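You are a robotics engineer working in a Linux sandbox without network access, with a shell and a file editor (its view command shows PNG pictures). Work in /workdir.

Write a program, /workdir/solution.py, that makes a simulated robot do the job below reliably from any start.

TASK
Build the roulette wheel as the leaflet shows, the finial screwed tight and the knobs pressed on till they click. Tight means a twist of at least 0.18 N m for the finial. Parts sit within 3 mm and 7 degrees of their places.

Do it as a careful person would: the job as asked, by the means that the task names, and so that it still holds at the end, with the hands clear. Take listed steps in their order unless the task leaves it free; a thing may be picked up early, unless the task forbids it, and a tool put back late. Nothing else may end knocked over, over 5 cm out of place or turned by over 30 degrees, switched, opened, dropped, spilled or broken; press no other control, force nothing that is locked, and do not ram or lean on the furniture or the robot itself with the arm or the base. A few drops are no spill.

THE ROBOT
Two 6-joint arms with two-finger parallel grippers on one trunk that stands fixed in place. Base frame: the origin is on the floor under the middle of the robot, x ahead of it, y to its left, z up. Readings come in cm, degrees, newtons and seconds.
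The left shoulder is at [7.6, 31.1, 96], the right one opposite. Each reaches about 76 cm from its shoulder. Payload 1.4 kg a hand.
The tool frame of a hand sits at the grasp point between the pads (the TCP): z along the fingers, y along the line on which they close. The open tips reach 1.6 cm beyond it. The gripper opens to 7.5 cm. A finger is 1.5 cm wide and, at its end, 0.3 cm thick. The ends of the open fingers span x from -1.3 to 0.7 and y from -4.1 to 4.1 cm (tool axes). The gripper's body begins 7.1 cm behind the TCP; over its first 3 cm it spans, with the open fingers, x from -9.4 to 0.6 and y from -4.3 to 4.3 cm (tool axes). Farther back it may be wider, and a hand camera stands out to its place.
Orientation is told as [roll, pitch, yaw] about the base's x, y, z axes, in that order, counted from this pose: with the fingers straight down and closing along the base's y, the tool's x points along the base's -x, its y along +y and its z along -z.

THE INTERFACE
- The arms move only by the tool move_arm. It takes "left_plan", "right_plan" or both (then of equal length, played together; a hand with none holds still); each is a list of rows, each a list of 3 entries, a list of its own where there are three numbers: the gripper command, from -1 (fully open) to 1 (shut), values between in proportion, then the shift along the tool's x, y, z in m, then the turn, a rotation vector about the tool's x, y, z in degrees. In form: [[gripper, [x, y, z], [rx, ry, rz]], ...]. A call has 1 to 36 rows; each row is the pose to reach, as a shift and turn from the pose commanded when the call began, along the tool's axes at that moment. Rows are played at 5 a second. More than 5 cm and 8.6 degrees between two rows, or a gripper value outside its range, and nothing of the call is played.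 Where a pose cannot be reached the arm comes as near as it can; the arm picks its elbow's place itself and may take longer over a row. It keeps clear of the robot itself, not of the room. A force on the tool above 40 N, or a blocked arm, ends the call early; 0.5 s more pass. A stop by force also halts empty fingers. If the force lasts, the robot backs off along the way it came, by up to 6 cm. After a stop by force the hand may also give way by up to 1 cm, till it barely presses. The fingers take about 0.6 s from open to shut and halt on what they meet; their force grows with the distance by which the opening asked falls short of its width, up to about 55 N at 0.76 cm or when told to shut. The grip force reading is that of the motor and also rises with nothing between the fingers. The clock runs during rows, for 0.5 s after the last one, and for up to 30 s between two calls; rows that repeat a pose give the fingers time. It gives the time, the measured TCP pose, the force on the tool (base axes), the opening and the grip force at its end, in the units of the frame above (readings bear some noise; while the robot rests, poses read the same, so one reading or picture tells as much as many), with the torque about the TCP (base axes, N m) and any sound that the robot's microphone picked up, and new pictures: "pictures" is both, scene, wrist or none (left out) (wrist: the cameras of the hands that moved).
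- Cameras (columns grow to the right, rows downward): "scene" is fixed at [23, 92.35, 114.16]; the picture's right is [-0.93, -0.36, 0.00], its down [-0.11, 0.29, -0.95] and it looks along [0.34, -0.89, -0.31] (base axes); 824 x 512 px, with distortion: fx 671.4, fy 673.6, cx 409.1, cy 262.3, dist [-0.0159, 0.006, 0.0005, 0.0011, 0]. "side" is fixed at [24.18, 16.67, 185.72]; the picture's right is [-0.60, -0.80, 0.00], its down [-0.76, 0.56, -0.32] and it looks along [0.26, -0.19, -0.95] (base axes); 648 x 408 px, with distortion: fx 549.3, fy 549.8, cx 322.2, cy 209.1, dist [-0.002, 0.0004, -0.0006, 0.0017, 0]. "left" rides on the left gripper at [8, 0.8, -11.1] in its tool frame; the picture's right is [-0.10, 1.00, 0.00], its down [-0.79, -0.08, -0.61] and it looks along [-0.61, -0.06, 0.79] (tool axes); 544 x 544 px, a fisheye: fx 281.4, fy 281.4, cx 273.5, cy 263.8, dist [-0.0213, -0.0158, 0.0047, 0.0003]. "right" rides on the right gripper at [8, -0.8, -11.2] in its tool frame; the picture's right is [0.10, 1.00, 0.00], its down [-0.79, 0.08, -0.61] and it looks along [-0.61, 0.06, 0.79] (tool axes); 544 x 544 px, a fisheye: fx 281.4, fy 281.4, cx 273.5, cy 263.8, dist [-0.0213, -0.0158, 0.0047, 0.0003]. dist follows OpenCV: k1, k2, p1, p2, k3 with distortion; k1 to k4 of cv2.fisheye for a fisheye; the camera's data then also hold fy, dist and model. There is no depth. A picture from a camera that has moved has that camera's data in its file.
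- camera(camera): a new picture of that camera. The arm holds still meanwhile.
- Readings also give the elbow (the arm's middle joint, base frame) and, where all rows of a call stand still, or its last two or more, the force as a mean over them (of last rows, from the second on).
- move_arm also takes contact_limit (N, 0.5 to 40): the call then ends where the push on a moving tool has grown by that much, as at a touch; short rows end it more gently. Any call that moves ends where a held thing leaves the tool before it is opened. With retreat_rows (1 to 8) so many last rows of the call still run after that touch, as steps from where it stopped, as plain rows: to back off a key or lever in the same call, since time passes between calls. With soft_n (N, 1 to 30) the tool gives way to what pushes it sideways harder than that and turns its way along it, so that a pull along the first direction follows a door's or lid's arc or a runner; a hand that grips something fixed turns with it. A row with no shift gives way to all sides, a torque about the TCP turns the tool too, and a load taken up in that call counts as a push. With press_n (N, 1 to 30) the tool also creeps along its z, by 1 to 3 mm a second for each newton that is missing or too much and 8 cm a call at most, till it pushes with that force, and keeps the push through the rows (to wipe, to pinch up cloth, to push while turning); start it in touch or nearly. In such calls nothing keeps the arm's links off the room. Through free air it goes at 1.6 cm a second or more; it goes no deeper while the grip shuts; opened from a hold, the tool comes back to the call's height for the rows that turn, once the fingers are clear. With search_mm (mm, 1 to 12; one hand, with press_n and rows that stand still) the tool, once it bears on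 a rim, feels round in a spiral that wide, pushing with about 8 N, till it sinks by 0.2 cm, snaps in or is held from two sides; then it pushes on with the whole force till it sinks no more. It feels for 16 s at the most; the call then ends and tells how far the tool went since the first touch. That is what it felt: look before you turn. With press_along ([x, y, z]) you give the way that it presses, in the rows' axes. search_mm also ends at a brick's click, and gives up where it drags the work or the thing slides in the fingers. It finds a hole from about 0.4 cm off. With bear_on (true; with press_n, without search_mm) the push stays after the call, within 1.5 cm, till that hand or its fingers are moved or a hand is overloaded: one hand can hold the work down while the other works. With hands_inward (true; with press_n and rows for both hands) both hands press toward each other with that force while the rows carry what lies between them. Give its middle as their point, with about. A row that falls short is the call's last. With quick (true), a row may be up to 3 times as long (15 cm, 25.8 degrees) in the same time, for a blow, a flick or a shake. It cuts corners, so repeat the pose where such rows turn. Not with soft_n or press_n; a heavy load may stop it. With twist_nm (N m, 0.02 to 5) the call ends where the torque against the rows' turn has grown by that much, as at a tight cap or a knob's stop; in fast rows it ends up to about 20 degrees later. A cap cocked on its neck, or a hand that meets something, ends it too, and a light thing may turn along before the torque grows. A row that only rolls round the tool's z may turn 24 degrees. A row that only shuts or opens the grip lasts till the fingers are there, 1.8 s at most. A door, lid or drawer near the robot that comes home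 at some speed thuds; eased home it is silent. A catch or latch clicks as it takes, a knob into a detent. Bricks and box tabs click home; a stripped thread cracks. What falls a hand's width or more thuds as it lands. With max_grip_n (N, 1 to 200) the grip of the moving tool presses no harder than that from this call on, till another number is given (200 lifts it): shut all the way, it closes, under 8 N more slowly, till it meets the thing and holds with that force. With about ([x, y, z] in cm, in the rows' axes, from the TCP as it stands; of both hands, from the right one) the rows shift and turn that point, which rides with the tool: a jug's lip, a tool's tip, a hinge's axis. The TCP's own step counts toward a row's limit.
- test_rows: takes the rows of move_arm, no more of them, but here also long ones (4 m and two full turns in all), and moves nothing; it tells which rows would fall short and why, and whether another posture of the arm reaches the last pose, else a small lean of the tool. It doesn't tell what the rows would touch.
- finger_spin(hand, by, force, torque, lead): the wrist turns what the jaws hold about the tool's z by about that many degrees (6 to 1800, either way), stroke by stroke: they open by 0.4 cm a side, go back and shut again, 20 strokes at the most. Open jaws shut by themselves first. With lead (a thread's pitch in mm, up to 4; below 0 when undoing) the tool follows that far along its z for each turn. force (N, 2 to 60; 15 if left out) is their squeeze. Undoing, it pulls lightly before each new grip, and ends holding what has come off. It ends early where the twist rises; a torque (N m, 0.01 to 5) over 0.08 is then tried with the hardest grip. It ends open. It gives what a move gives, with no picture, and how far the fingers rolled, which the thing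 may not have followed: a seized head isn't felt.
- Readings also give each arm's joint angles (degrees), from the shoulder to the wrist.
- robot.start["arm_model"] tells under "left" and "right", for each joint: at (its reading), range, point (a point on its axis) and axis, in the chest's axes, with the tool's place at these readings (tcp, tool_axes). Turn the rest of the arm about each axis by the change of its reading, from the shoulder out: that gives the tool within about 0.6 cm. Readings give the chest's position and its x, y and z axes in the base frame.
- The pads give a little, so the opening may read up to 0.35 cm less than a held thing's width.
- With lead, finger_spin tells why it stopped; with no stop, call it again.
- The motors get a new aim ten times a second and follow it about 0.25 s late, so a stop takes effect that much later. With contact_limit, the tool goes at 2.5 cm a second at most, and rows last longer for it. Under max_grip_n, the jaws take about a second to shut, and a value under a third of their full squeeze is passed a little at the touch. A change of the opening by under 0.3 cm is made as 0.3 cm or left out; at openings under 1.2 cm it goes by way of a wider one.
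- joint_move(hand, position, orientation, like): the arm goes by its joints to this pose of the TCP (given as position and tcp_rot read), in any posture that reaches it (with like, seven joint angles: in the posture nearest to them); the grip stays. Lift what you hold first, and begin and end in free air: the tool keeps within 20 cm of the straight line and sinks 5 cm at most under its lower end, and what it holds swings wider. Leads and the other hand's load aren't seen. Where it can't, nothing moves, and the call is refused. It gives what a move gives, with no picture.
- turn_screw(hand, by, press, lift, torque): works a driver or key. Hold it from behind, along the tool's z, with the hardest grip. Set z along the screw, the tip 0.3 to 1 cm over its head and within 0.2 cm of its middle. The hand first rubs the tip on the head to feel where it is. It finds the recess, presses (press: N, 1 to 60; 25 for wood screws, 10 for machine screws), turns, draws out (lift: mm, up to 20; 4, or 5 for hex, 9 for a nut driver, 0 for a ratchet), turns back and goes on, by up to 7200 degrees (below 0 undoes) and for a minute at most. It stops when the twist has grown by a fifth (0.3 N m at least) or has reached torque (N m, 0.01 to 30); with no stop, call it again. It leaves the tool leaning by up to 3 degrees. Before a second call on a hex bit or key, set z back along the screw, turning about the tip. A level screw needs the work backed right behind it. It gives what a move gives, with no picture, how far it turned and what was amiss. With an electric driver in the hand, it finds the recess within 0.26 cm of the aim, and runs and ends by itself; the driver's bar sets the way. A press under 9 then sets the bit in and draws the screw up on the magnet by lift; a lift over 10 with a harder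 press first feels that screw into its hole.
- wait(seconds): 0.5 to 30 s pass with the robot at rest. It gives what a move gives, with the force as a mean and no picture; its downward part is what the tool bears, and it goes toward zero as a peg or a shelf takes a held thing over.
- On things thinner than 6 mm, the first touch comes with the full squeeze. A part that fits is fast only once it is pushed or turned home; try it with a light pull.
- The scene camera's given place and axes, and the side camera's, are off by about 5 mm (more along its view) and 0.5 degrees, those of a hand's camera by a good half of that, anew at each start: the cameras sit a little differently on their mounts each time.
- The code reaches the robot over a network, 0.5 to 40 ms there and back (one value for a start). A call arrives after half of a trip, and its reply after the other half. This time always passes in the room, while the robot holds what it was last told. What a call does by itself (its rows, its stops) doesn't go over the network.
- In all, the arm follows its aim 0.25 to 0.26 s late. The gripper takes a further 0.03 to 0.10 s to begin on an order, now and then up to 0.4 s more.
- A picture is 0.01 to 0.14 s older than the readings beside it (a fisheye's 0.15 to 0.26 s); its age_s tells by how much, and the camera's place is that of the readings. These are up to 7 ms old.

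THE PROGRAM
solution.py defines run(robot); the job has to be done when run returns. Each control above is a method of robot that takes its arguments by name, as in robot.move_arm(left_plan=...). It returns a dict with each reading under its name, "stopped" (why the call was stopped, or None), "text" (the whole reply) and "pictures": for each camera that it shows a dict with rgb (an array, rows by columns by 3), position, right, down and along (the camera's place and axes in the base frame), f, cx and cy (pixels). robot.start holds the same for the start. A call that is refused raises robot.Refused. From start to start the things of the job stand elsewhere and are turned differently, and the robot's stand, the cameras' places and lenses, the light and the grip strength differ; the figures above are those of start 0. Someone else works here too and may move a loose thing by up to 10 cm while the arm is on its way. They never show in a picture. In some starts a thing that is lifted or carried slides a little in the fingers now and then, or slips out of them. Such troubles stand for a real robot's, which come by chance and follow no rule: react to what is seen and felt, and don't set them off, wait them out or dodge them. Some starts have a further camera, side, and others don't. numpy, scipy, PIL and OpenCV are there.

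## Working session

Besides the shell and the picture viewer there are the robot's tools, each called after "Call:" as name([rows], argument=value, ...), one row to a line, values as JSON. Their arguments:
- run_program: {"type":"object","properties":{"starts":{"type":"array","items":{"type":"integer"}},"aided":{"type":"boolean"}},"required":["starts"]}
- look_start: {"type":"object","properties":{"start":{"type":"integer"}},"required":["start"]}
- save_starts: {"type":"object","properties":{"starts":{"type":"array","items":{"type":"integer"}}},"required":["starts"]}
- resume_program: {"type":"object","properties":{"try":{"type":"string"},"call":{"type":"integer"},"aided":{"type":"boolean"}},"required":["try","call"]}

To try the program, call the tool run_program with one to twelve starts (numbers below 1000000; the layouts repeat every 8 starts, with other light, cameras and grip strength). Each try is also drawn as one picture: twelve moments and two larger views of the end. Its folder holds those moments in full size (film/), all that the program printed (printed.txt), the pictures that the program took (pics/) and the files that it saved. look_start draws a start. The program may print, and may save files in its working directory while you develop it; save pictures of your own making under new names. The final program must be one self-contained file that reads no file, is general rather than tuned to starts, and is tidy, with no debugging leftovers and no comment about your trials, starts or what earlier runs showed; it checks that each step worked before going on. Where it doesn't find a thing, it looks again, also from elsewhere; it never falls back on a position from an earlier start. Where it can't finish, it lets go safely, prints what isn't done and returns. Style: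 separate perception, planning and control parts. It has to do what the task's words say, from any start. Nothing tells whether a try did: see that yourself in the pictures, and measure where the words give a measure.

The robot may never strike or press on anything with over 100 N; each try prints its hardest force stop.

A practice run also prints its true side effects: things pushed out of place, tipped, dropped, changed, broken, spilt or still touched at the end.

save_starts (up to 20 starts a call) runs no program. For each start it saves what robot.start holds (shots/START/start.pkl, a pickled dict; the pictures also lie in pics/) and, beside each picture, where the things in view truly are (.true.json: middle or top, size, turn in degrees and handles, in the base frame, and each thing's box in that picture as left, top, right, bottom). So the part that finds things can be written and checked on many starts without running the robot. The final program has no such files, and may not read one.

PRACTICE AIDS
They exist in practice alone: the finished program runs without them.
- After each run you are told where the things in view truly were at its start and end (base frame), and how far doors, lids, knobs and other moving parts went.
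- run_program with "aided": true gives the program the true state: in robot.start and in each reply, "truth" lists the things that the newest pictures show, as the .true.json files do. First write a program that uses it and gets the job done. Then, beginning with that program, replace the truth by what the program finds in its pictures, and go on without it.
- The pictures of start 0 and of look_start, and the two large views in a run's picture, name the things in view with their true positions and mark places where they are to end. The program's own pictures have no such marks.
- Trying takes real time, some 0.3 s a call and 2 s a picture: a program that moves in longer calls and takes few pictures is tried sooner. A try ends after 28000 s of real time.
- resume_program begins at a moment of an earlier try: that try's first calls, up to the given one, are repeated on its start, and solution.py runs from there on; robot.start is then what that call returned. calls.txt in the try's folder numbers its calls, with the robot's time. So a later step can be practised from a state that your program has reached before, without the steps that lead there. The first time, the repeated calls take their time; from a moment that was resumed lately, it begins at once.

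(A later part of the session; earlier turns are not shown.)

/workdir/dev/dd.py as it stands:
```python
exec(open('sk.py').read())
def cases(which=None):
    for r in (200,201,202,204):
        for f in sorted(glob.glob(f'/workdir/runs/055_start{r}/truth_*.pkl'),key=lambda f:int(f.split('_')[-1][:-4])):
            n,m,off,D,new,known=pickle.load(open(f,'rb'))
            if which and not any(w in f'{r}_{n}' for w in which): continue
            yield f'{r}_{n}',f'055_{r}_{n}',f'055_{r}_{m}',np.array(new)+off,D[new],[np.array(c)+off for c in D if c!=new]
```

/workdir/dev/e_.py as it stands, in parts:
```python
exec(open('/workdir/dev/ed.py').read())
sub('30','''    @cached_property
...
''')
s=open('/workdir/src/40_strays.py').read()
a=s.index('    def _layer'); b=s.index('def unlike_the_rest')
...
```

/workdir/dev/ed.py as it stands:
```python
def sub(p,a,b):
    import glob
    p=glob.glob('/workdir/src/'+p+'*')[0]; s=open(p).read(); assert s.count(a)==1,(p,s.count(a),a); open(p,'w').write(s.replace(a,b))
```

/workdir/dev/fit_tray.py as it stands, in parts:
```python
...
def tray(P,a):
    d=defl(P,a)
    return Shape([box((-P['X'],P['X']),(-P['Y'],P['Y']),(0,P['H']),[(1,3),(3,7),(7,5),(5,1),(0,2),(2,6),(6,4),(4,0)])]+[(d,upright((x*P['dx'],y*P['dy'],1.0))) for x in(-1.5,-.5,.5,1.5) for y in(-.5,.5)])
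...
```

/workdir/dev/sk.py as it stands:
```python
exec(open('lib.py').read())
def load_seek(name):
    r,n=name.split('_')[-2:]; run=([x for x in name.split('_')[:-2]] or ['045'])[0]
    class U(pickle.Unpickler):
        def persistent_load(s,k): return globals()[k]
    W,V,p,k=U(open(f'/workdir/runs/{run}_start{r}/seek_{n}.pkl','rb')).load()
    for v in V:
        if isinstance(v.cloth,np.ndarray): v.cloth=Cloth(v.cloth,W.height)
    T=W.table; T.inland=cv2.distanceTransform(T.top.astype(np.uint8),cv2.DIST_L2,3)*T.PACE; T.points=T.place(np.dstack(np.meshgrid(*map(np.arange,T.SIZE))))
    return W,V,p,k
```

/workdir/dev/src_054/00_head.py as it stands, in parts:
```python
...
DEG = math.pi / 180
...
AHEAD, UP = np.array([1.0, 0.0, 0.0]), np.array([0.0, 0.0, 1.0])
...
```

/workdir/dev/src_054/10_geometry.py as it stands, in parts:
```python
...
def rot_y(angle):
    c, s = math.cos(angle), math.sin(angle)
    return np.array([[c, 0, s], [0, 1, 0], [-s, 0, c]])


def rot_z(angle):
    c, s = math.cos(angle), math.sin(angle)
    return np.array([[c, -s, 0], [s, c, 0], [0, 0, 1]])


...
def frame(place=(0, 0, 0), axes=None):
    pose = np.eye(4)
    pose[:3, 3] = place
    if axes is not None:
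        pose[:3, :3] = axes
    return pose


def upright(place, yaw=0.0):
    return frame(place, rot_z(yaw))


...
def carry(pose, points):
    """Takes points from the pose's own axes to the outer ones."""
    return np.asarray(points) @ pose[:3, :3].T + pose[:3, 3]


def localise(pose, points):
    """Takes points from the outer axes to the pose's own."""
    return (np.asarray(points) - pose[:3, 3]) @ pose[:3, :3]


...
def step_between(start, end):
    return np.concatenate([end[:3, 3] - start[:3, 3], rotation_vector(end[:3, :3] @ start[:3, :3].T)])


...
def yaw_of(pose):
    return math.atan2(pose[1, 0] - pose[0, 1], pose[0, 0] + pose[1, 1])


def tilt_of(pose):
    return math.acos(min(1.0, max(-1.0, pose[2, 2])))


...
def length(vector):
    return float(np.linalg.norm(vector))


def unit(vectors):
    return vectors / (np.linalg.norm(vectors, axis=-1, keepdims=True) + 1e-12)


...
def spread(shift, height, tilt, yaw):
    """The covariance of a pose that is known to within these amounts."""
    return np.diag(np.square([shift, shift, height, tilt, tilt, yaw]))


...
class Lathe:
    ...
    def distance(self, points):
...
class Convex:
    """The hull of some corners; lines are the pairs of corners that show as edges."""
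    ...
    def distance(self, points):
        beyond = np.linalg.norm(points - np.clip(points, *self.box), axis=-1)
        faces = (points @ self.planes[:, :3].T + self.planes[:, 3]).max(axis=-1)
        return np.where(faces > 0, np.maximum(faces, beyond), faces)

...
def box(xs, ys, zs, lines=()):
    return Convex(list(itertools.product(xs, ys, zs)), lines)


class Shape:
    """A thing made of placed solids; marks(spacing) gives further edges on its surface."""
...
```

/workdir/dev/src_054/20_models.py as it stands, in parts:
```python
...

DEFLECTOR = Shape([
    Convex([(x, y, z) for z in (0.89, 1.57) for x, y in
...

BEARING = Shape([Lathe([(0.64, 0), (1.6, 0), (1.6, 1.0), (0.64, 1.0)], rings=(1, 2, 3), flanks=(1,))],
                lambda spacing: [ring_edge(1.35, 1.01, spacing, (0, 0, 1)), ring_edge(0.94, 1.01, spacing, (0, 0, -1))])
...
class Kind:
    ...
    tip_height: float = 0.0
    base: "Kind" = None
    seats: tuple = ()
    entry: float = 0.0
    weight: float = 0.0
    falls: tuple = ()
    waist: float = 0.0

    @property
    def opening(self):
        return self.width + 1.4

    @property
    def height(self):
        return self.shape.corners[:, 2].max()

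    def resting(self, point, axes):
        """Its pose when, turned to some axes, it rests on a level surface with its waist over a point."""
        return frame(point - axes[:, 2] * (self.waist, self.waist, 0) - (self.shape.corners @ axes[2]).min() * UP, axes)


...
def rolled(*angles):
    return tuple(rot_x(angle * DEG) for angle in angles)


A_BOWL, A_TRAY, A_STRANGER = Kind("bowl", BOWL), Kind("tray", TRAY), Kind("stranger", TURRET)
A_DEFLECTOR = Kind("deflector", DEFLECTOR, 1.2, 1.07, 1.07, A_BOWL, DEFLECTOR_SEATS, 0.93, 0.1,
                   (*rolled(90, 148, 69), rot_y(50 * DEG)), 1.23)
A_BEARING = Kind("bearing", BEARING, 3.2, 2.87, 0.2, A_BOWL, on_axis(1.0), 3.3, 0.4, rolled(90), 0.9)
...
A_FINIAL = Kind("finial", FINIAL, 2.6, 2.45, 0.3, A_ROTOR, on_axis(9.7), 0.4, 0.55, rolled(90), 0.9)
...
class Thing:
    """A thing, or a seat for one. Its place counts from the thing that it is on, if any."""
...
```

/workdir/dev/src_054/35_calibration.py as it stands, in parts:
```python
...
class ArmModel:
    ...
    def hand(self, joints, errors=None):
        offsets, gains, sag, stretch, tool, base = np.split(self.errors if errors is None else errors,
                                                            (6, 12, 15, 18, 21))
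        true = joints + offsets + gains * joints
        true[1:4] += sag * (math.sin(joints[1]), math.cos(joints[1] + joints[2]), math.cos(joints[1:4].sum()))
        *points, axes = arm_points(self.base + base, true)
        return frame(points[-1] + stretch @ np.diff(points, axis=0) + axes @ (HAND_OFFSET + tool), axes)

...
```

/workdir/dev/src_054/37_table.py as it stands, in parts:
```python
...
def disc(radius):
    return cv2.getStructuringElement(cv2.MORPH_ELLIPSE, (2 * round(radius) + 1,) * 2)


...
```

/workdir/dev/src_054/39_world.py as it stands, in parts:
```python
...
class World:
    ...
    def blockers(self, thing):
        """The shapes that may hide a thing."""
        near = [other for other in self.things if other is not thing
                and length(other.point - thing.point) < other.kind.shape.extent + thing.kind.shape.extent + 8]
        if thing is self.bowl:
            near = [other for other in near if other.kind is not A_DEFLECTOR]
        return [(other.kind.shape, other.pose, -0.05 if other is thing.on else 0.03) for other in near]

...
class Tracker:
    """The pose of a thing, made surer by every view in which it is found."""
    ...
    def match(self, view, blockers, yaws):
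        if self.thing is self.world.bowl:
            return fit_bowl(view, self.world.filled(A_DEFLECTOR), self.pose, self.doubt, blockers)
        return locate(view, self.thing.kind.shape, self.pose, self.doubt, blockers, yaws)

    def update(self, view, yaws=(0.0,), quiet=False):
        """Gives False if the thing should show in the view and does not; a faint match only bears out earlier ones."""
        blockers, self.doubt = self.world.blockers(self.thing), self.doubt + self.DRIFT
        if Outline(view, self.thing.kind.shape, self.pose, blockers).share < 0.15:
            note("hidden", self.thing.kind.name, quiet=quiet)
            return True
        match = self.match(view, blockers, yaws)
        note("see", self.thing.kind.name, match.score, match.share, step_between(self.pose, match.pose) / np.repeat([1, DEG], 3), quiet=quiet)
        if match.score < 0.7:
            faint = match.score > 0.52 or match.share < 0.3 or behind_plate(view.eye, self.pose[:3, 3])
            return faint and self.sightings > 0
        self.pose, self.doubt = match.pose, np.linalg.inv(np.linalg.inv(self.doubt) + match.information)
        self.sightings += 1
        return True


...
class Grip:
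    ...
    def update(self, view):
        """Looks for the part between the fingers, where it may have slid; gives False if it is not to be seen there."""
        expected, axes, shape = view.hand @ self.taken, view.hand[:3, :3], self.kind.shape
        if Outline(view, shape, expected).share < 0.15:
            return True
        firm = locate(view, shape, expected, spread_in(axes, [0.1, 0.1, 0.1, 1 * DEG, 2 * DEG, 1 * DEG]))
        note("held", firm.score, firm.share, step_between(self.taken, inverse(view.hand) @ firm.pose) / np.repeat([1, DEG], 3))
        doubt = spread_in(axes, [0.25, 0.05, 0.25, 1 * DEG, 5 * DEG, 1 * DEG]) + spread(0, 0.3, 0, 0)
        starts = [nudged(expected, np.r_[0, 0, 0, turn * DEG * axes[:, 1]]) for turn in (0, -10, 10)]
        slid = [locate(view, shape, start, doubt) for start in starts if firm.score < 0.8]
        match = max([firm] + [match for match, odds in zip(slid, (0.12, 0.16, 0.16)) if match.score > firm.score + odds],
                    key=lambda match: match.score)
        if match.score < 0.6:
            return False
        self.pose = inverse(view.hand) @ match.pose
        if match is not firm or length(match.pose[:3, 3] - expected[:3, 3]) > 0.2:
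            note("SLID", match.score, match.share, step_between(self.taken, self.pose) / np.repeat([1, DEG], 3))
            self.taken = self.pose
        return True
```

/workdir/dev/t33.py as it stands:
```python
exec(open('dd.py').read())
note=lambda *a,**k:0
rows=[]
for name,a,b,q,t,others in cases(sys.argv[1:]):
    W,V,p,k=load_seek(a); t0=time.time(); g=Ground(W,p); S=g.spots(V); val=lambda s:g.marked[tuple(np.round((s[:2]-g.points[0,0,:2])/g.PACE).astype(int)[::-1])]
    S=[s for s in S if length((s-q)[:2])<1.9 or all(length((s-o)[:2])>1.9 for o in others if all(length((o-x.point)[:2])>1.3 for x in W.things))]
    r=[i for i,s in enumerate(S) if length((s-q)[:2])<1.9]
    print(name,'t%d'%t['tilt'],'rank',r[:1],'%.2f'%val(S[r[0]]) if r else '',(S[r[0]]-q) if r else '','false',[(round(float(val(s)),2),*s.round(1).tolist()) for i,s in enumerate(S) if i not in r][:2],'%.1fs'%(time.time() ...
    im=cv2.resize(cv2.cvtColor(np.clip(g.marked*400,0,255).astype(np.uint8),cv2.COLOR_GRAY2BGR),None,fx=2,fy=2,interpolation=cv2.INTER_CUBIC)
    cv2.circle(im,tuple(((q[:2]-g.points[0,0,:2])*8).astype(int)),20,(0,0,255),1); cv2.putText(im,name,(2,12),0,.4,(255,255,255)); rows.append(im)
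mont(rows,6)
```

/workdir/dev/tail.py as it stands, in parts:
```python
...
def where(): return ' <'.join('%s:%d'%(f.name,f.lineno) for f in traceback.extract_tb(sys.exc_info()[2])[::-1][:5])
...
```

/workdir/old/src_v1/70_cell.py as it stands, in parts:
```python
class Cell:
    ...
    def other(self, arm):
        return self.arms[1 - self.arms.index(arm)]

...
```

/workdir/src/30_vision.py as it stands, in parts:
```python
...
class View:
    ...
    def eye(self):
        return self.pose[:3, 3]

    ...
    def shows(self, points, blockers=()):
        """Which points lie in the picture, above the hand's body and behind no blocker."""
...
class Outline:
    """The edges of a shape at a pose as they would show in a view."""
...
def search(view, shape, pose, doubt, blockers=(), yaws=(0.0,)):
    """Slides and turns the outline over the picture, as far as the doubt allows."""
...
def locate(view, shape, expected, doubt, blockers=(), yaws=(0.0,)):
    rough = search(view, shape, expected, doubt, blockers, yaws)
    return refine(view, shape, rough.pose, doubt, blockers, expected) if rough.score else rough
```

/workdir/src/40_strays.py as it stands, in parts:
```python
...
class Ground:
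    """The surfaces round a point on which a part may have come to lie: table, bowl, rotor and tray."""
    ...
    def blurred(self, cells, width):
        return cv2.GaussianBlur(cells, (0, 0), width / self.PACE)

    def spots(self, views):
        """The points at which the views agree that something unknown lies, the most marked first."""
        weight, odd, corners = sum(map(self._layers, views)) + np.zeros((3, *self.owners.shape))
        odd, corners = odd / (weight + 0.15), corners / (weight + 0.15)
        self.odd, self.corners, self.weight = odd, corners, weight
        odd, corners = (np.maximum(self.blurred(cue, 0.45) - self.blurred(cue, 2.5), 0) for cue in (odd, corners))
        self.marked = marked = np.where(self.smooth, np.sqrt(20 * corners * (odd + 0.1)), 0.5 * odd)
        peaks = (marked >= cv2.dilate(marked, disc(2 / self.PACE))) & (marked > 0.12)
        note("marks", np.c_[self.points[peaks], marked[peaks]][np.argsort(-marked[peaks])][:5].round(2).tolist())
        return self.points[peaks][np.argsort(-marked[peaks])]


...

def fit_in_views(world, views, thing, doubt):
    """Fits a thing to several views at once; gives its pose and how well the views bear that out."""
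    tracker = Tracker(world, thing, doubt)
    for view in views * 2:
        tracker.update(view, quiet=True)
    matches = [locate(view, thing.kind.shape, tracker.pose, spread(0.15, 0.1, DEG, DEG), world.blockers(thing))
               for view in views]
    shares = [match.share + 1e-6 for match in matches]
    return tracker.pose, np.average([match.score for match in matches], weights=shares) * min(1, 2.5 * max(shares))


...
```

```bash
cd /workdir; python - <<'EOF'
exec(open('/workdir/dev/ed.py').read())
s=open('src/20_models.py').read()
a=s.index('DEFLECTOR = Shape(['); b=s.index('BEARING = Shape(')
s=s[:a]+'''

def deflector(body_lines, peg_lines):
    """A six-sided body with a ridge, on a peg."""
    rim = (1.3, 0), (0.45, 0.6), (-0.45, 0.6), (-1.3, 0), (-0.45, -0.6), (0.45, -0.6)
    corners = [(x, y, z) for z in (0.89, 1.57) for x, y in rim] + [(0.4, 0, 1.95), (-0.4, 0, 1.95)]
    top_lines = [(6 + k, 6 + (k + 1) % 6) for k in range(6)]
    top_lines += [(12, 13), (12, 6), (12, 7), (12, 11), (13, 8), (13, 9), (13, 10)]
    return Shape([Convex(corners, top_lines + body_lines), box((-0.55, 0.55), (-0.25, 0.25), (0, 0.9), peg_lines)])


DEFLECTOR = deflector([], [])
DEFLECTOR_ALL_ROUND = deflector([(k, other) for k in range(6) for other in ((k + 1) % 6, k + 6)],
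                                [(0, 2), (2, 6), (6, 4), (4, 0), (0, 1), (2, 3), (4, 5), (6, 7)])

'''.lstrip('\n').join(['\n',''])+s[b:]
open('src/20_models.py','w').write(s)
sub('20','''    @property
    def fallen(self):''','''    @property
    def looks(self):
        """Its shape with the edges that tell most: of a deflector in a hole, those on top."""
        return DEFLECTOR_ALL_ROUND if self.kind is A_DEFLECTOR and self.on is None else self.kind.shape

    @property
    def fallen(self):''')
sub('20','(*rolled(90, 148, 69), rot_y(50 * DEG))','(*rolled(90, 149, 68, 25), rot_y(49 * DEG))')
sub('39','return locate(view, self.thing.kind.shape, self.pose','return locate(view, self.thing.looks, self.pose')
sub('39','if Outline(view, self.thing.kind.shape, self.pose','if Outline(view, self.thing.looks, self.pose')
sub('39','view.hand[:3, :3], self.kind.shape','view.hand[:3, :3], self.home.looks')
sub('39','''near = [other for other in self.things if other is not thing
''','''near = [other for other in self.things if other is not thing and other.kind is not A_STRANGER
''')
EOF
sed -n 25,50p src/20_models.py
```

```text
            rectangle_edges(raised(slot, 0.04), 0.6, 0.3, min(spacing, 0.2), (1, 0, 0))
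            + rectangle_edges(raised(slot, 0.04), 0.95, 0.61, min(spacing, 0.3))]


BOWL_BODY = Lathe([(0, 0), (15.15, 0), (15.15, 5.3), (14.8, 5.65), (14.0, 5.65), (12.7, 3.98), (9.4, 3.54),
                   (9.4, 1.1), (0.6, 1.1), (0.6, 4.0), (0.4, 4.3), (0, 4.3)])
BOWL = Shape([BOWL_BODY], bowl_rings)


def deflector(body_lines, peg_lines):
    """A six-sided body with a ridge, on a peg."""
    rim = (1.3, 0), (0.45, 0.6), (-0.45, 0.6), (-1.3, 0), (-0.45, -0.6), (0.45, -0.6)
    corners = [(x, y, z) for z in (0.89, 1.57) for x, y in rim] + [(0.4, 0, 1.95), (-0.4, 0, 1.95)]
    top_lines = [(6 + k, 6 + (k + 1) % 6) for k in range(6)]
    top_lines += [(12, 13), (12, 6), (12, 7), (12, 11), (13, 8), (13, 9), (13, 10)]
    return Shape([Convex(corners, top_lines + body_lines), box((-0.55, 0.55), (-0.25, 0.25), (0, 0.9), peg_lines)])


DEFLECTOR = deflector([], [])
DEFLECTOR_ALL_ROUND = deflector([(k, other) for k in range(6) for other in ((k + 1) % 6, k + 6)],
                                [(0, 2), (2, 6), (6, 4), (4, 0), (0, 1), (2, 3), (4, 5), (6, 7)])

BEARING = Shape([Lathe([(0.64, 0), (1.6, 0), (1.6, 1.0), (0.64, 1.0)], rings=(1, 2, 3), flanks=(1,))],
                lambda spacing: [ring_edge(1.35, 1.01, spacing, (0, 0, 1)), ring_edge(0.94, 1.01, spacing, (0, 0, -1))])

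ROTOR = Shape([Lathe([(0, 0), (9.05, 0), (9.05, 1.3), (5.48, 1.52), (1.53, 2.58), (1.53, 4.37), (0.35, 4.37),
```

```bash
cd /workdir; python - <<'EOF'
exec(open('/workdir/dev/ed.py').read())
s=open('src/40_strays.py').read()
a=s.index('def fit_in_views')
s=s[:a]+'''def looks_down_on(world, view, spot):
    """Whether a view shows, from steeply above, what may lie at a spot."""
    above = spot[None] + 1.2 * UP
    blockers = [(shape, pose, margin) for shape, pose, margin in world.blockers(Thing(A_STRANGER, frame(spot)))
                if shape.distance(localise(pose, above))[0] > 0.2]
    return unit(view.eye - spot)[2] > 0.6 and view.shows(above, blockers)[0]


def views_down_on(world, views, spot):
    return sorted((view for view in views if looks_down_on(world, view, spot)),
                  key=lambda view: length(view.eye - spot))[:4]


def fit_in_views(world, views, thing, doubt):
    """Fits a thing to several views at once; gives its pose and how well the views bear that out."""
    tracker = Tracker(world, thing, doubt)
    for view in views * 2:
        tracker.update(view, quiet=True)
    matches = [locate(view, thing.looks, tracker.pose, spread(0.15, 0.1, DEG, DEG), world.blockers(thing))
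               for view in views]
    shares = [match.share + 1e-6 for match in matches]
    return tracker.pose, np.average([match.score for match in matches], weights=shares) * min(1, 2.5 * max(shares))


def is_at_home(world, views, home):
    """Whether some views show a part sitting in a seat or in a hole of the tray."""
    if not views:
        return False
    pose, score = fit_in_views(world, views, home, spread(0.3, 0.2, 3 * DEG, 3 * DEG))
    step = step_between(home.pose, pose)
    note("home", home.kind.name, score, step / np.repeat([1, DEG], 3))
    play = 1.8 if home.kind is A_FINIAL else 1.0
    return score > 0.72 and length(step[:2]) < 0.6 and abs(step[2]) < 0.4 * play and tilt_of(pose) < 7 * DEG * play


def is_plausible(world, part):
    """Whether a part rests on something, and is neither sunk in that nor in another part."""
    points = carry(part.pose, np.vstack([part.kind.waist * UP, part.kind.shape.corners]))
    gaps = np.min([points[:, 2] - world.height] + [shape.distance(localise(pose, points))
                                                   for shape, pose, _ in world.blockers(part)], axis=0)
    return gaps[0] > 0.1 and gaps.min() < 0.7


def fit_stray(world, views, kind, spot):
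    """A part of a kind, standing or lying near a spot as best explains some views, and how well it does."""
    doubt, fits, guess = spread(0.6, 0.4, 6 * DEG, 8 * DEG), [], Thing(kind, frame(spot))
    blockers = world.blockers(guess)
    for axes in (np.eye(3), *kind.falls) if views else ():
        poses = [kind.resting(spot, rot_z(yaw * DEG) @ axes) for yaw in range(0, 360, 15)]
        poses.sort(key=lambda pose: -sum(search(view, guess.looks, pose, doubt, blockers).score for view in views))
        fits += [fit_in_views(world, views, Thing(kind, pose), doubt) for pose in poses[:4]]
    pose, score = max((fit for fit in fits if is_plausible(world, Thing(kind, fit[0]))),
                      key=lambda fit: fit[1], default=(guess.pose, 0.0))
    note("stray", kind.name, spot, len(views), score, pose[:3, 3], tilt_of(pose) / DEG, np.array([fit[1] for fit in fits]))
    return Thing(kind, pose if tilt_of(pose) > 7 * DEG else upright(pose[:3, 3], yaw_of(pose))), score
'''
open('src/40_strays.py','w').write(s)
EOF
cd dev; cat > t35.py <<'EOF'
exec(open('dd.py').read())
note=lambda *a,**k:0
c=lambda P:carry(P,[0,0,0.97])
for name,a,b,q,t,others in cases(sys.argv[1:]):
    W,V,p,k=load_seek(a); t0=time.time(); g=Ground(W,p); S=g.spots(V); out=[]
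    for s in S[:6]:
        U=views_down_on(W,V,s); th,sc=fit_stray(W,U,k,s); d=length(c(th.pose)-q); o=min([length(c(th.pose)-x) for x in others]+[9])
        out.append('%s%.2f t%.0f n%d'%('*' if d<1.4 else 'o' if o<1.2 else '',sc,tilt_of(th.pose)/DEG,len(U)))
    print(name,'tilt',t['tilt'],' | '.join(out),'%.0fs'%(time.time()-t0),flush=True)
EOF
(timeout 570 python t35.py 200_ 201_ > /tmp/a.txt &) ; timeout 570 python t35.py 202_ 204_ > /tmp/b.txt; sleep 5; cat /tmp/a.txt /tmp/b.txt
```

```text
200_132 tilt 90 *0.80 t91 n4 | 0.50 t0 n1 | 0.73 t84 n4 | 0.65 t12 n3 | 0.51 t26 n2 | 0.57 t149 n4 26s
200_177 tilt 0 o0.84 t88 n4 | *0.86 t0 n4 | 0.49 t49 n1 | 0.00 t0 n0 | 0.51 t68 n1 | 0.56 t149 n1 14s
200_249 tilt 0 *0.82 t0 n4 | o0.83 t0 n4 | o0.68 t51 n4 | 0.55 t49 n2 | 0.53 t25 n1 | 0.72 t61 n3 21s
200_303 tilt 90 o0.86 t90 n4 | *0.83 t90 n4 | 0.82 t52 n1 | 0.51 t149 n1 | 0.87 t65 n1 | 0.67 t54 n2 16s
200_348 tilt 90 o0.84 t92 n4 | *0.81 t91 n4 | o0.86 t0 n4 | o0.74 t90 n4 | 0.83 t74 n1 | 0.50 t49 n1 22s
200_393 tilt 90 o0.88 t89 n2 | o0.86 t90 n4 | 0.49 t68 n1 | 0.75 t86 n4 | 0.60 t155 n4 | 0.71 t10 n1 23s
201_124 tilt 0 *0.82 t0 n4 | 0.63 t146 n3 | 0.00 t0 n0 | 0.84 t47 n2 | 0.00 t0 n0 | 0.70 t0 n2 20s
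201_170 tilt 48 o0.80 t0 n4 | 0.66 t73 n4 | 0.00 t0 n0 | 0.76 t156 n1 | 0.00 t0 n0 | 0.00 t0 n0 15s
201_238 tilt 0 *0.86 t0 n4 | o0.80 t47 n3 | 0.80 t47 n4 | 0.83 t150 n1 | 0.66 t44 n4 | 0.73 t91 n2 29s
201_280 tilt 0 o0.82 t0 n4 | o0.89 t0 n2 | *0.84 t0 n4 | 0.00 t0 n0 | 0.65 t47 n2 | 0.00 t0 n0 17s
201_328 tilt 90 o0.81 t0 n4 | *0.81 t89 n4 | 0.76 t54 n2 | 0.81 t0 n4 | 0.71 t66 n3 | 0.67 t0 n4 29s
201_374 tilt 0 o0.82 t0 n4 | o0.85 t0 n1 | o0.88 t0 n4 | *0.82 t0 n4 | 0.00 t0 n0 | 0.00 t0 n0 18s
202_129 tilt 90 *0.92 t85 n1 | 0.77 t33 n1 | 0.72 t93 n3 | 0.72 t52 n4 | 0.72 t87 n4 | 0.73 t32 n4 23s
202_174 tilt 0 o0.82 t88 n4 | 0.78 t85 n4 | 0.81 t89 n4 | 0.76 t149 n4 | 0.72 t104 n4 | 0.55 t49 n2 30s
202_242 tilt 25 o0.77 t76 n3 | *0.89 t25 n4 | 0.73 t94 n4 | 0.68 t35 n4 | 0.51 t68 n4 | 0.79 t64 n4 30s
202_287 tilt 150 *0.86 t153 n4 | o0.80 t91 n2 | 0.73 t91 n4 | 0.89 t26 n4 | 0.68 t94 n4 | 0.77 t28 n3 29s
202_332 tilt 26 o0.82 t92 n4 | o0.85 t153 n4 | 0.89 t24 n4 | *0.86 t26 n4 | 0.74 t19 n1 | 0.64 t59 n3 27s
202_377 tilt 68 o0.83 t153 n4 | o0.82 t63 n2 | *0.86 t66 n4 | 0.72 t13 n4 | o0.88 t27 n4 | 0.67 t89 n4 34s
204_133 tilt 90 *0.87 t88 n4 | 0.45 t49 n3 | 0.00 t0 n0 | 0.76 t80 n4 | 0.66 t68 n2 | 0.61 t154 n2 25s
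204_171 tilt 90 o0.79 t88 n3 | *0.83 t86 n4 | 0.40 t49 n4 | 0.00 t0 n0 | 0.38 t90 n4 | 0.53 t68 n2 24s
204_237 tilt 0 o0.87 t89 n4 | o0.84 t87 n3 | 0.00 t0 n0 | *0.88 t0 n4 | 0.44 t49 n4 | 0.60 t49 n2 22s
204_282 tilt 48 o0.88 t90 n4 | *0.86 t48 n4 | 0.72 t53 n4 | 0.65 t102 n2 | 0.63 t63 n2 | 0.00 t0 n0 30s
204_328 tilt 0 o0.89 t87 n4 | *0.83 t9 n4 | o0.84 t48 n4 | o0.88 t92 n4 | o0.91 t0 n4 | 0.40 t68 n4 36s
204_374 tilt 0 o0.85 t0 n4 | o0.92 t90 n4 | *0.87 t0 n4 | o0.87 t0 n4 | o0.87 t50 n4 | 0.48 t68 n3 39s
```

```bash
cd /workdir; sed -n 15,48p dev/src_054/40_strays.py; ls runs/04[5-9]*/seek_* runs/05[0-4]*/seek_* | sed 's/runs\///' | tr '\n' ' '
```

```text
            inside = thing.kind.shape.distance(localise(thing.pose, self.points) * (1, 1, 0) + level * UP) <= 0
            inside &= thing.point[2] + level > self.points[..., 2]
            self.points[inside, 2], self.owners[inside] = thing.point[2] + level + 0.05, number

    def _layer(self, view):
        """From 0 to 1, how unlike its surface each point looks in a view; NaN where it does not show."""
        known = [thing for thing in self.world.things if thing.kind is not A_STRANGER]
        blockers = [(thing.kind.shape, thing.pose, 0.1 if thing in self.supports else 0.35) for thing in known]
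        seen = view.shows(self.points.reshape(-1, 3) + 0.25 * UP, blockers).reshape(self.owners.shape)
        pixels = view.project(self.points)
        odd, hues = (sample(image, pixels, cv2.INTER_LINEAR) for image in (view.oddness, view.hues()))
        for number, thing in enumerate(self.supports):
            own = seen & (self.owners == number)
            radii = np.linalg.norm((self.points[own] - thing.point)[:, :2], axis=1) * (thing.kind is not A_TRAY)
            odd[own] = unlike_the_rest(hues[own], self.points[own], radii)
        return np.where(seen & ((self.owners >= 0) | self.world.table.carries(self.points)), odd, np.nan)

    def spots(self, views):
        """The points at which the views agree that something unknown lies, the most marked first."""
        layers = np.array([self._layer(view) for view in views]).reshape(-1, *self.owners.shape)
        self.odd = odd = np.nansum(layers, axis=0) / (np.isfinite(layers).sum(axis=0) + 0.7)
        marked = cv2.GaussianBlur(odd, (0, 0), 0.5 / self.PACE) - cv2.GaussianBlur(odd, (0, 0), 3 / self.PACE)
        peaks = (marked >= cv2.dilate(marked, disc(2 / self.PACE))) & (marked > 0.15)
        note("marks", np.c_[self.points[peaks], marked[peaks]][np.argsort(-marked[peaks])][:5].round(2).tolist())
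        return self.points[peaks][np.argsort(-marked[peaks])]


def unlike_the_rest(hues, points, radii):
    """From 0 to 1, how rare the hue of each point of a round surface is elsewhere at about its radius."""
    far, rings = np.zeros(len(hues)), np.round(radii * 2) / 2
    for ring in np.unique(rings):
        own, pool = rings == ring, np.flatnonzero(np.abs(radii - ring) < 0.6)
        pool = pool[::1 + len(pool) // 300]
        misfits = np.square((hues[own, None] - hues[pool]) / (0.1, 0.1, 0.35)).sum(axis=2)
045_start130/seek_85.pkl 045_start130/seek_94.pkl 045_start131/seek_1028.pkl 045_start131/seek_1045.pkl 045_start131/seek_1055.pkl 045_start131/seek_1064.pkl 045_start131/seek_290.pkl 045_start131/seek_299.pkl 045_start131/seek_368.pkl 045_start131/seek_378.pkl 045_start131/seek_387.pkl 045_start131/seek_396.pkl 045_start131/seek_479.pkl 045_start131/seek_488.pkl 045_start131/seek_548.pkl 045_start131/seek_557.pkl 045_start131/seek_618.pkl 045_start131/seek_627.pkl 045_start131/seek_689.pkl 045_start131/seek_698.pkl 045_start131/seek_817.pkl 045_start131/seek_826.pkl 045_start132/seek_105.pkl 045_start132/seek_157.pkl 045_start132/seek_166.pkl 045_start132/seek_183.pkl 045_start132/seek_192.pkl 045_start132/seek_230.pkl 045_start132/seek_240.pkl 045_start132/seek_292.pkl 045_start132/seek_346.pkl 045_start132/seek_356.pkl 045_start132/seek_99.pkl 045_start133/seek_488.pkl 045_start133/seek_498.pkl 045_start133/seek_507.pkl 045_start133/seek_516.pkl 045_start133/seek_524.pkl 045_start136/seek_159.pkl 045_start136/seek_168.pkl 045_start136/seek_234.pkl 045_start136/seek_243.pkl 045_start136/seek_99.pkl 045_start137/seek_138.pkl 045_start137/seek_373.pkl 045_start137/seek_382.pkl 045_start137/seek_406.pkl 046_start142/seek_363.pkl 046_start142/seek_372.pkl 046_start143/seek_284.pkl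 046_start143/seek_292.pkl 046_start144/seek_192.pkl 046_start146/seek_369.pkl 046_start146/seek_379.pkl 046_start146/seek_401.pkl 046_start146/seek_410.pkl 046_start146/seek_433.pkl 046_start146/seek_442.pkl 046_start146/seek_464.pkl 046_start146/seek_473.pkl 046_start146/seek_495.pkl 046_start146/seek_504.pkl 046_start147/seek_334.pkl 046_start147/seek_343.pkl 051_start148/seek_414.pkl 051_start148/seek_426.pkl 051_start148/seek_435.pkl 051_start148/seek_444.pkl 051_start148/seek_458.pkl 051_start148/seek_467.pkl 051_start149/seek_332.pkl 051_start149/seek_341.pkl 051_start150/seek_396.pkl 051_start150/seek_405.pkl 051_start152/seek_720.pkl 051_start152/seek_729.pkl 051_start152/seek_746.pkl 051_start152/seek_755.pkl 051_start152/seek_772.pkl 051_start152/seek_781.pkl 051_start152/seek_798.pkl 051_start152/seek_807.pkl 051_start152/seek_824.pkl 051_start152/seek_833.pkl 051_start152/seek_850.pkl 051_start152/seek_859.pkl 051_start152/seek_876.pkl 051_start152/seek_885.pkl 051_start152/seek_902.pkl 051_start152/seek_911.pkl 051_start152/seek_928.pkl 051_start152/seek_937.pkl 051_start152/seek_954.pkl 051_start152/seek_963.pkl 051_start153/seek_724.pkl 051_start153/seek_730.pkl 051_start154/seek_326.pkl 051_start154/seek_335.pkl 
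```

```bash
cd /workdir/dev; cat > t36.py <<'EOF'
exec(open('sk.py').read())
note=lambda *a,**k:0
P=['045_130_85','045_131_290','045_131_479','045_131_548','045_131_618','045_131_689','045_131_817','045_133_488','045_137_373','046_142_363','046_143_284','046_146_369','046_147_334','051_148_414','051_148_458','051_149_332','051_150_396','051_152_720','051_153_724','051_154_326']
for a in P:
    run,r,n=a.split('_'); nx=min(m for m in (int(f.split('_')[-1][:-4]) for f in glob.glob(f'/workdir/runs/{run}_start{r}/seek_*')) if m>int(n))
    W,V,p,k=load_seek(a); _,V2,q,_=load_seek(f'{run}_{r}_{nx}')
    g=Ground(W,p); S=g.spots(V); idx=lambda s:tuple(np.round((s[:2]-g.points[0,0,:2])/g.PACE).astype(int)[::-1])
    odd=np.maximum(g.blurred(g.odd,0.5)-g.blurred(g.odd,2.5),0); pk=(odd>=cv2.dilate(odd,disc(8)))&(odd>.1); S2=g.points[pk][np.argsort(-odd[pk])]
    print(a,k.name,len(V),'new',['%.2f d%.1f'%(g.marked[idx(s)],length((s-q)[:2])) for s in S[:3]],'hue',['%.2f d%.1f'%(odd[idx(s)],length((s-q)[:2])) for s in S2[:3]],flush=True)
EOF
timeout 570 python t36.py
```

```text
045_130_85 deflector 4 new ['0.64 d13.4', '0.51 d5.5', '0.49 d24.4'] hue ['0.44 d0.2', '0.41 d15.8', '0.40 d22.1']
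045_131_290 bearing 4 new ['1.16 d0.5', '0.60 d9.0', '0.51 d16.7'] hue ['0.43 d0.4', '0.42 d9.4', '0.37 d16.5']
045_131_479 turret 4 new ['1.03 d0.4', '0.41 d21.2', '0.40 d9.4'] hue ['0.58 d0.5', '0.51 d12.2', '0.37 d15.8']
045_131_548 turret 4 new ['1.06 d0.4', '0.43 d21.1', '0.41 d9.3'] hue ['0.58 d0.6', '0.51 d12.0', '0.38 d15.8']
045_131_618 turret 4 new ['1.22 d0.2', '0.64 d3.4', '0.43 d19.8'] hue ['0.59 d0.2', '0.52 d12.0', '0.38 d15.6']
045_131_689 turret 4 new ['1.23 d0.4', '0.63 d3.3', '0.42 d20.1'] hue ['0.59 d0.5', '0.52 d11.6', '0.38 d16.1']
045_131_817 finial 4 new ['1.50 d0.4', '0.52 d22.5', '0.52 d18.1'] hue ['0.75 d0.2', '0.46 d22.8', '0.33 d10.6']
045_133_488 finial 3 new ['0.73 d10.0', '0.66 d14.6', '0.58 d14.6'] hue ['0.38 d14.6', '0.37 d14.4', '0.37 d6.7']
045_137_373 bearing 4 new ['1.06 d0.9', '0.53 d10.9', '0.38 d11.3'] hue ['0.43 d0.2', '0.33 d5.3', '0.31 d11.6']
046_142_363 turret 4 new ['1.28 d1.5', '0.42 d18.1', '0.34 d14.7'] hue ['0.64 d0.2', '0.29 d22.9', '0.20 d16.0']
046_143_284 bearing 4 new ['1.29 d1.2', '0.34 d15.9', '0.34 d9.6'] hue ['0.55 d0.6', '0.30 d16.0', '0.29 d8.7']
046_146_369 finial 4 new ['1.11 d0.9', '0.26 d11.1', '0.25 d8.5'] hue ['0.47 d0.7', '0.46 d10.6', '0.35 d10.8']
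046_147_334 turret 4 new ['1.50 d0.2', '0.49 d25.6', '0.39 d21.4'] hue ['0.66 d0.2', '0.34 d14.3', '0.34 d21.6']
051_148_414 finial 3 new ['0.73 d14.4', '0.56 d4.8', '0.51 d4.3'] hue ['0.45 d6.8', '0.43 d3.8', '0.40 d6.8']
051_148_458 finial 4 new ['0.47 d1.7', '0.45 d14.8', '0.39 d13.8'] hue ['0.38 d15.0', '0.37 d21.4', '0.37 d13.3']
051_149_332 turret 4 new ['1.35 d0.9', '0.53 d16.0', '0.44 d18.7'] hue ['0.67 d0.4', '0.31 d23.7', '0.27 d13.8']
051_150_396 turret 4 new ['1.34 d1.0', '0.39 d12.0', '0.37 d17.0'] hue ['0.70 d0.2', '0.32 d12.1', '0.29 d17.0']
051_152_720 knob 4 new ['0.82 d0.2', '0.12 d11.3'] hue ['0.50 d0.6']
051_153_724 knob 4 new ['0.80 d0.4', '0.39 d20.2', '0.37 d21.4'] hue ['0.56 d0.4', '0.27 d20.2', '0.20 d21.4']
051_154_326 turret 4 new ['1.26 d0.7', '0.48 d17.2', '0.42 d20.3'] hue ['0.65 d0.2', '0.34 d15.3', '0.34 d9.2']
```

```bash
cd /workdir; python - <<'EOF'
exec(open('/workdir/dev/ed.py').read())
sub('40','''self.marked = marked = np.where(self.smooth, np.sqrt(20 * corners * (odd + 0.1)), 0.5 * odd)''','''self.marked = marked = self.blurred(np.where(self.smooth, np.sqrt(20 * corners * (odd + 0.1)), 0.5 * odd), 0.6)''')
EOF
cd dev; (timeout 570 python t36.py | cut -d'h' -f1 > /tmp/a.txt &); timeout 570 python t33.py | cut -c1-150; cat /tmp/a.txt
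```

```text
200_132 t90 rank [0] 0.63 [ 0.08  0.22 -0.6 ] false [(0.34, 61.3, -5.0, 75.5), (0.31, 58.3, 2.0, 75.5)] 3.1s
200_177 t0 rank [0] 0.52 [ 0.5   0.56 -1.  ] false [(0.45, 37.0, -13.9, 74.5), (0.41, 69.8, -27.4, 76.2)] 2.8s
200_249 t0 rank [0] 0.72 [-0.2   0.21 -1.27] false [(0.42, 37.1, -11.9, 74.5), (0.39, 67.3, -19.1, 76.3)] 2.4s
200_303 t90 rank [0] 0.69 [-0.23 -0.06 -0.6 ] false [(0.56, 70.9, -21.2, 76.2), (0.33, 58.7, 1.8, 75.6)] 2.7s
200_348 t90 rank [0] 0.59 [-0.26  0.27 -0.86] false [(0.58, 35.9, -25.8, 74.5), (0.55, 69.6, -19.8, 76.2)] 2.1s
200_393 t90 rank []   false [(0.32, 61.5, -5.0, 75.6), (0.31, 37.2, 0.5, 74.5)] 2.5s
201_124 t0 rank [0] 0.50 [ 0.36 -0.22 -1.  ] false [(0.44, 73.5, -13.8, 76.5), (0.41, 54.5, 4.7, 75.6)] 2.0s
201_170 t48 rank [4] 0.29 [ 0.46 -0.07 -1.57] false [(0.57, 73.9, -13.7, 76.4), (0.44, 72.2, -6.9, 76.5)] 3.0s
201_238 t0 rank [0] 0.66 [ 0.54  0.2  -1.36] false [(0.44, 54.4, 5.4, 75.4), (0.4, 56.2, -6.1, 80.0)] 2.3s
201_280 t0 rank [0] 0.50 [ 1.2  -1.12 -0.77] false [(0.43, 71.0, -6.4, 76.5), (0.31, 45.3, -6.4, 78.1)] 3.0s
201_328 t90 rank [0] 0.74 [ 0.16  0.15 -0.76] false [(0.36, 54.3, 5.1, 75.4), (0.36, 55.8, -7.1, 80.0)] 2.3s
201_374 t0 rank []   false [(0.49, 74.1, -12.3, 76.6), (0.46, 64.8, -24.8, 74.6)] 2.7s
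202_129 t90 rank [0] 0.68 [-0.37  0.   -0.6 ] false [(0.45, 28.6, -26.5, 75.2), (0.27, 48.1, -32.5, 79.4)] 1.9s
202_174 t0 rank []   false [(0.44, 46.0, -70.3, 74.2), (0.41, 41.0, -71.0, 74.2)] 2.1s
202_242 t25 rank [1] 0.32 [-0.6  -0.24  0.21] false [(0.34, 42.2, -70.9, 74.2), (0.2, 42.2, -63.2, 76.5)] 2.1s
202_287 t150 rank [0] 0.85 [-0.86 -0.12 -0.8 ] false [(0.37, 41.5, -35.8, 75.3), (0.33, 42.5, -28.5, 75.3)] 2.1s
202_332 t26 rank [2] 0.26 [-0.42 -0.08  0.15] false [(0.27, 44.2, -62.8, 76.3), (0.27, 24.7, -40.1, 78.6)] 2.1s
202_377 t68 rank [0] 0.71 [-0.57 -0.05 -0.37] false [(0.41, 39.4, -38.1, 75.3), (0.24, 32.6, -31.8, 75.3)] 2.9s
204_133 t90 rank [0] 0.83 [-0.02  0.29 -0.6 ] false [(0.41, 54.5, 2.0, 75.6), (0.32, 73.5, -10.0, 76.4)] 2.5s
204_171 t90 rank [0] 0.58 [ 0.21  0.5  -0.88] false [(0.39, 76.1, -15.9, 76.5), (0.23, 59.4, -34.2, 75.9)] 1.7s
204_237 t0 rank [2] 0.26 [ 0.94 -0.36 -1.22] false [(0.39, 73.0, -9.8, 76.4), (0.27, 49.3, -11.0, 80.2)] 2.1s
204_282 t48 rank [0] 0.54 [ 0.3   0.33 -1.  ] false [(0.48, 53.4, 4.0, 75.6), (0.3, 42.1, -11.0, 80.2)] 2.4s
204_328 t0 rank [0] 0.81 [ 0.49  0.06 -1.  ] false [(0.38, 54.0, 1.5, 75.6), (0.35, 45.0, 1.0, 75.6)] 2.6s
204_374 t0 rank [0] 0.75 [ 0.45  0.39 -1.  ] false [(0.4, 56.7, -25.9, 76.0), (0.37, 53.4, 4.1, 75.6)] 2.6s
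045_130_85 deflector 4 new ['0.47 d12.9', '0.37 d22.5', '0.37 d5.4'] 
045_131_290 bearing 4 new ['0.94 d0.5', '0.41 d9.0', '0.38 d16.7'] 
045_131_479 turret 4 new ['0.86 d0.2', '0.31 d9.3', '0.25 d11.9'] 
045_131_548 turret 4 new ['0.90 d0.4', '0.31 d9.3', '0.27 d11.8'] 
045_131_618 turret 4 new ['0.97 d0.2', '0.30 d16.9', '0.29 d9.6'] 
045_131_689 turret 4 new ['0.99 d0.4', '0.29 d9.9', '0.29 d17.0'] 
045_131_817 finial 4 new ['1.27 d0.0', '0.39 d22.1', '0.39 d18.2'] 
045_133_488 finial 3 new ['0.49 d14.6', '0.48 d10.3', '0.40 d14.3'] 
045_137_373 bearing 4 new ['0.93 d0.6', '0.40 d10.9', '0.30 d15.5'] 
046_142_363 turret 4 new ['1.12 d1.1', '0.31 d18.1', '0.24 d20.4'] 
046_143_284 bearing 4 new ['1.16 d0.6', '0.26 d9.6', '0.24 d16.1'] 
046_146_369 finial 4 new ['0.96 d0.9', '0.19 d13.1', '0.19 d17.6'] 
046_147_334 turret 4 new ['1.20 d0.0', '0.38 d25.2', '0.29 d21.1'] 
051_148_414 finial 3 new ['0.48 d14.4', '0.40 d4.1', '0.34 d4.5'] 
051_148_458 finial 4 new ['0.33 d2.0', '0.33 d14.6', '0.29 d13.6'] 
051_149_332 turret 4 new ['1.22 d0.2', '0.41 d15.9', '0.37 d18.9'] 
051_150_396 turret 4 new ['1.21 d0.5', '0.29 d12.0', '0.27 d17.0'] 
051_152_720 knob 4 new ['0.61 d0.0'] 
051_153_724 knob 4 new ['0.64 d0.0', '0.28 d21.4', '0.26 d20.2'] 
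051_154_326 turret 4 new ['1.11 d0.2', '0.38 d17.2', '0.26 d23.8'] 
```

```bash
cd /workdir; grep -v "^\[[0-9]* [0-9]*s\] \(see\|held\|marks\|spot\|large\)" runs/045_start131/notes.txt | awk -F'[][ ]' '$2>440 && $2<720' | cut -c1-220 | head -60
```

```text
[447 540s] closed turret 2.01 [ 0.03 -0.1   0.96]
[462 552s] closed turret 2.01 [ 0.14 -0.18  0.63]
[465 554s] TROUBLE the turret is not where it was take:2443 <fetch:2803 <advance:2787 <build:2769
[488 582s] stray turret [ 49.71 -46.97  74.42] [ 49.88 -44.89  76.12] [-0.46 -0.87 -0.18] [0.67 0.66 0.68 0.66 0.85 0.72 0.68 0.71 0.68 0.72 0.66 0.67]
[488 583s] PLAN turret right 8.5 lean -45 yaws -118 52 [ 49.88 -44.89] [34.    6.   74.42]
[501 596s] closed turret 2.01 [ 0.12 -0.07  1.07]
[516 609s] closed turret 2.01 [ 0.11 -0.1   0.69]
[531 621s] closed turret 2.01 [ 0.08 -0.06  1.05]
[534 623s] TROUBLE the turret is not where it was take:2443 <fetch:2803 <advance:2787 <build:2769
[557 651s] stray turret [ 49.93 -46.73  74.42] [ 49.97 -44.91  76.12] [-0.43 -0.89 -0.16] [0.67 0.68 0.68 0.67 0.66 0.86 0.7  0.67 0.7  0.7  0.7  0.71]
[557 652s] PLAN turret right 8.3 lean -43 yaws -116 52 [ 49.97 -44.91] [34.    6.   74.42]
[570 665s] closed turret 2.01 [ 0.11 -0.05  1.09]
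[586 678s] closed turret 2.01 [ 0.16 -0.18  0.78]
[601 690s] closed turret 2.01 [ 0.03 -0.03  1.13]
[604 692s] TROUBLE the turret is not where it was take:2443 <fetch:2803 <advance:2787 <build:2769
[627 719s] stray turret [ 49.91 -46.96  74.42] [ 50.16 -44.88  76.12] [-0.41 -0.89 -0.18] [0.67 0.67 0.67 0.67 0.86 0.87 0.71 0.68 0.69 0.69 0.69 0.71]
[627 719s] PLAN turret right 8.5 lean -45 yaws -115 52 [ 50.16 -44.88] [34.    6.   74.42]
[641 734s] closed turret 2.05 [ 0.13 -0.15  0.95]
[656 745s] closed turret 2.01 [0.05 0.03 1.19]
[672 757s] closed turret 2.01 [ 0.23 -0.11  0.91]
[675 759s] TROUBLE the turret is not where it was take:2443 <fetch:2803 <advance:2787 <build:2769
[698 786s] stray turret [ 50.38 -46.92  74.42] [ 50.56 -44.49  75.8 ] [-0.29 -0.94 -0.18] [0.69 0.69 0.69 0.7  0.76 0.71 0.7  0.68 0.69 0.7  0.71 0.71]
[698 787s] PLAN turret right 17.2 lean 10 yaws 73 60 [ 50.56 -44.49] [35.49  8.57 76.08]
[706 795s] closed turret 2.05 [ 0.01  0.04 -0.21]
[715 808s] set down turret [-0.   0.1 -0.2] 98.48
[718 810s] PLAN turret right 8.3 lean 53 yaws 60 -113 [35.48  8.67] [ 48.   -48.    74.42]
```

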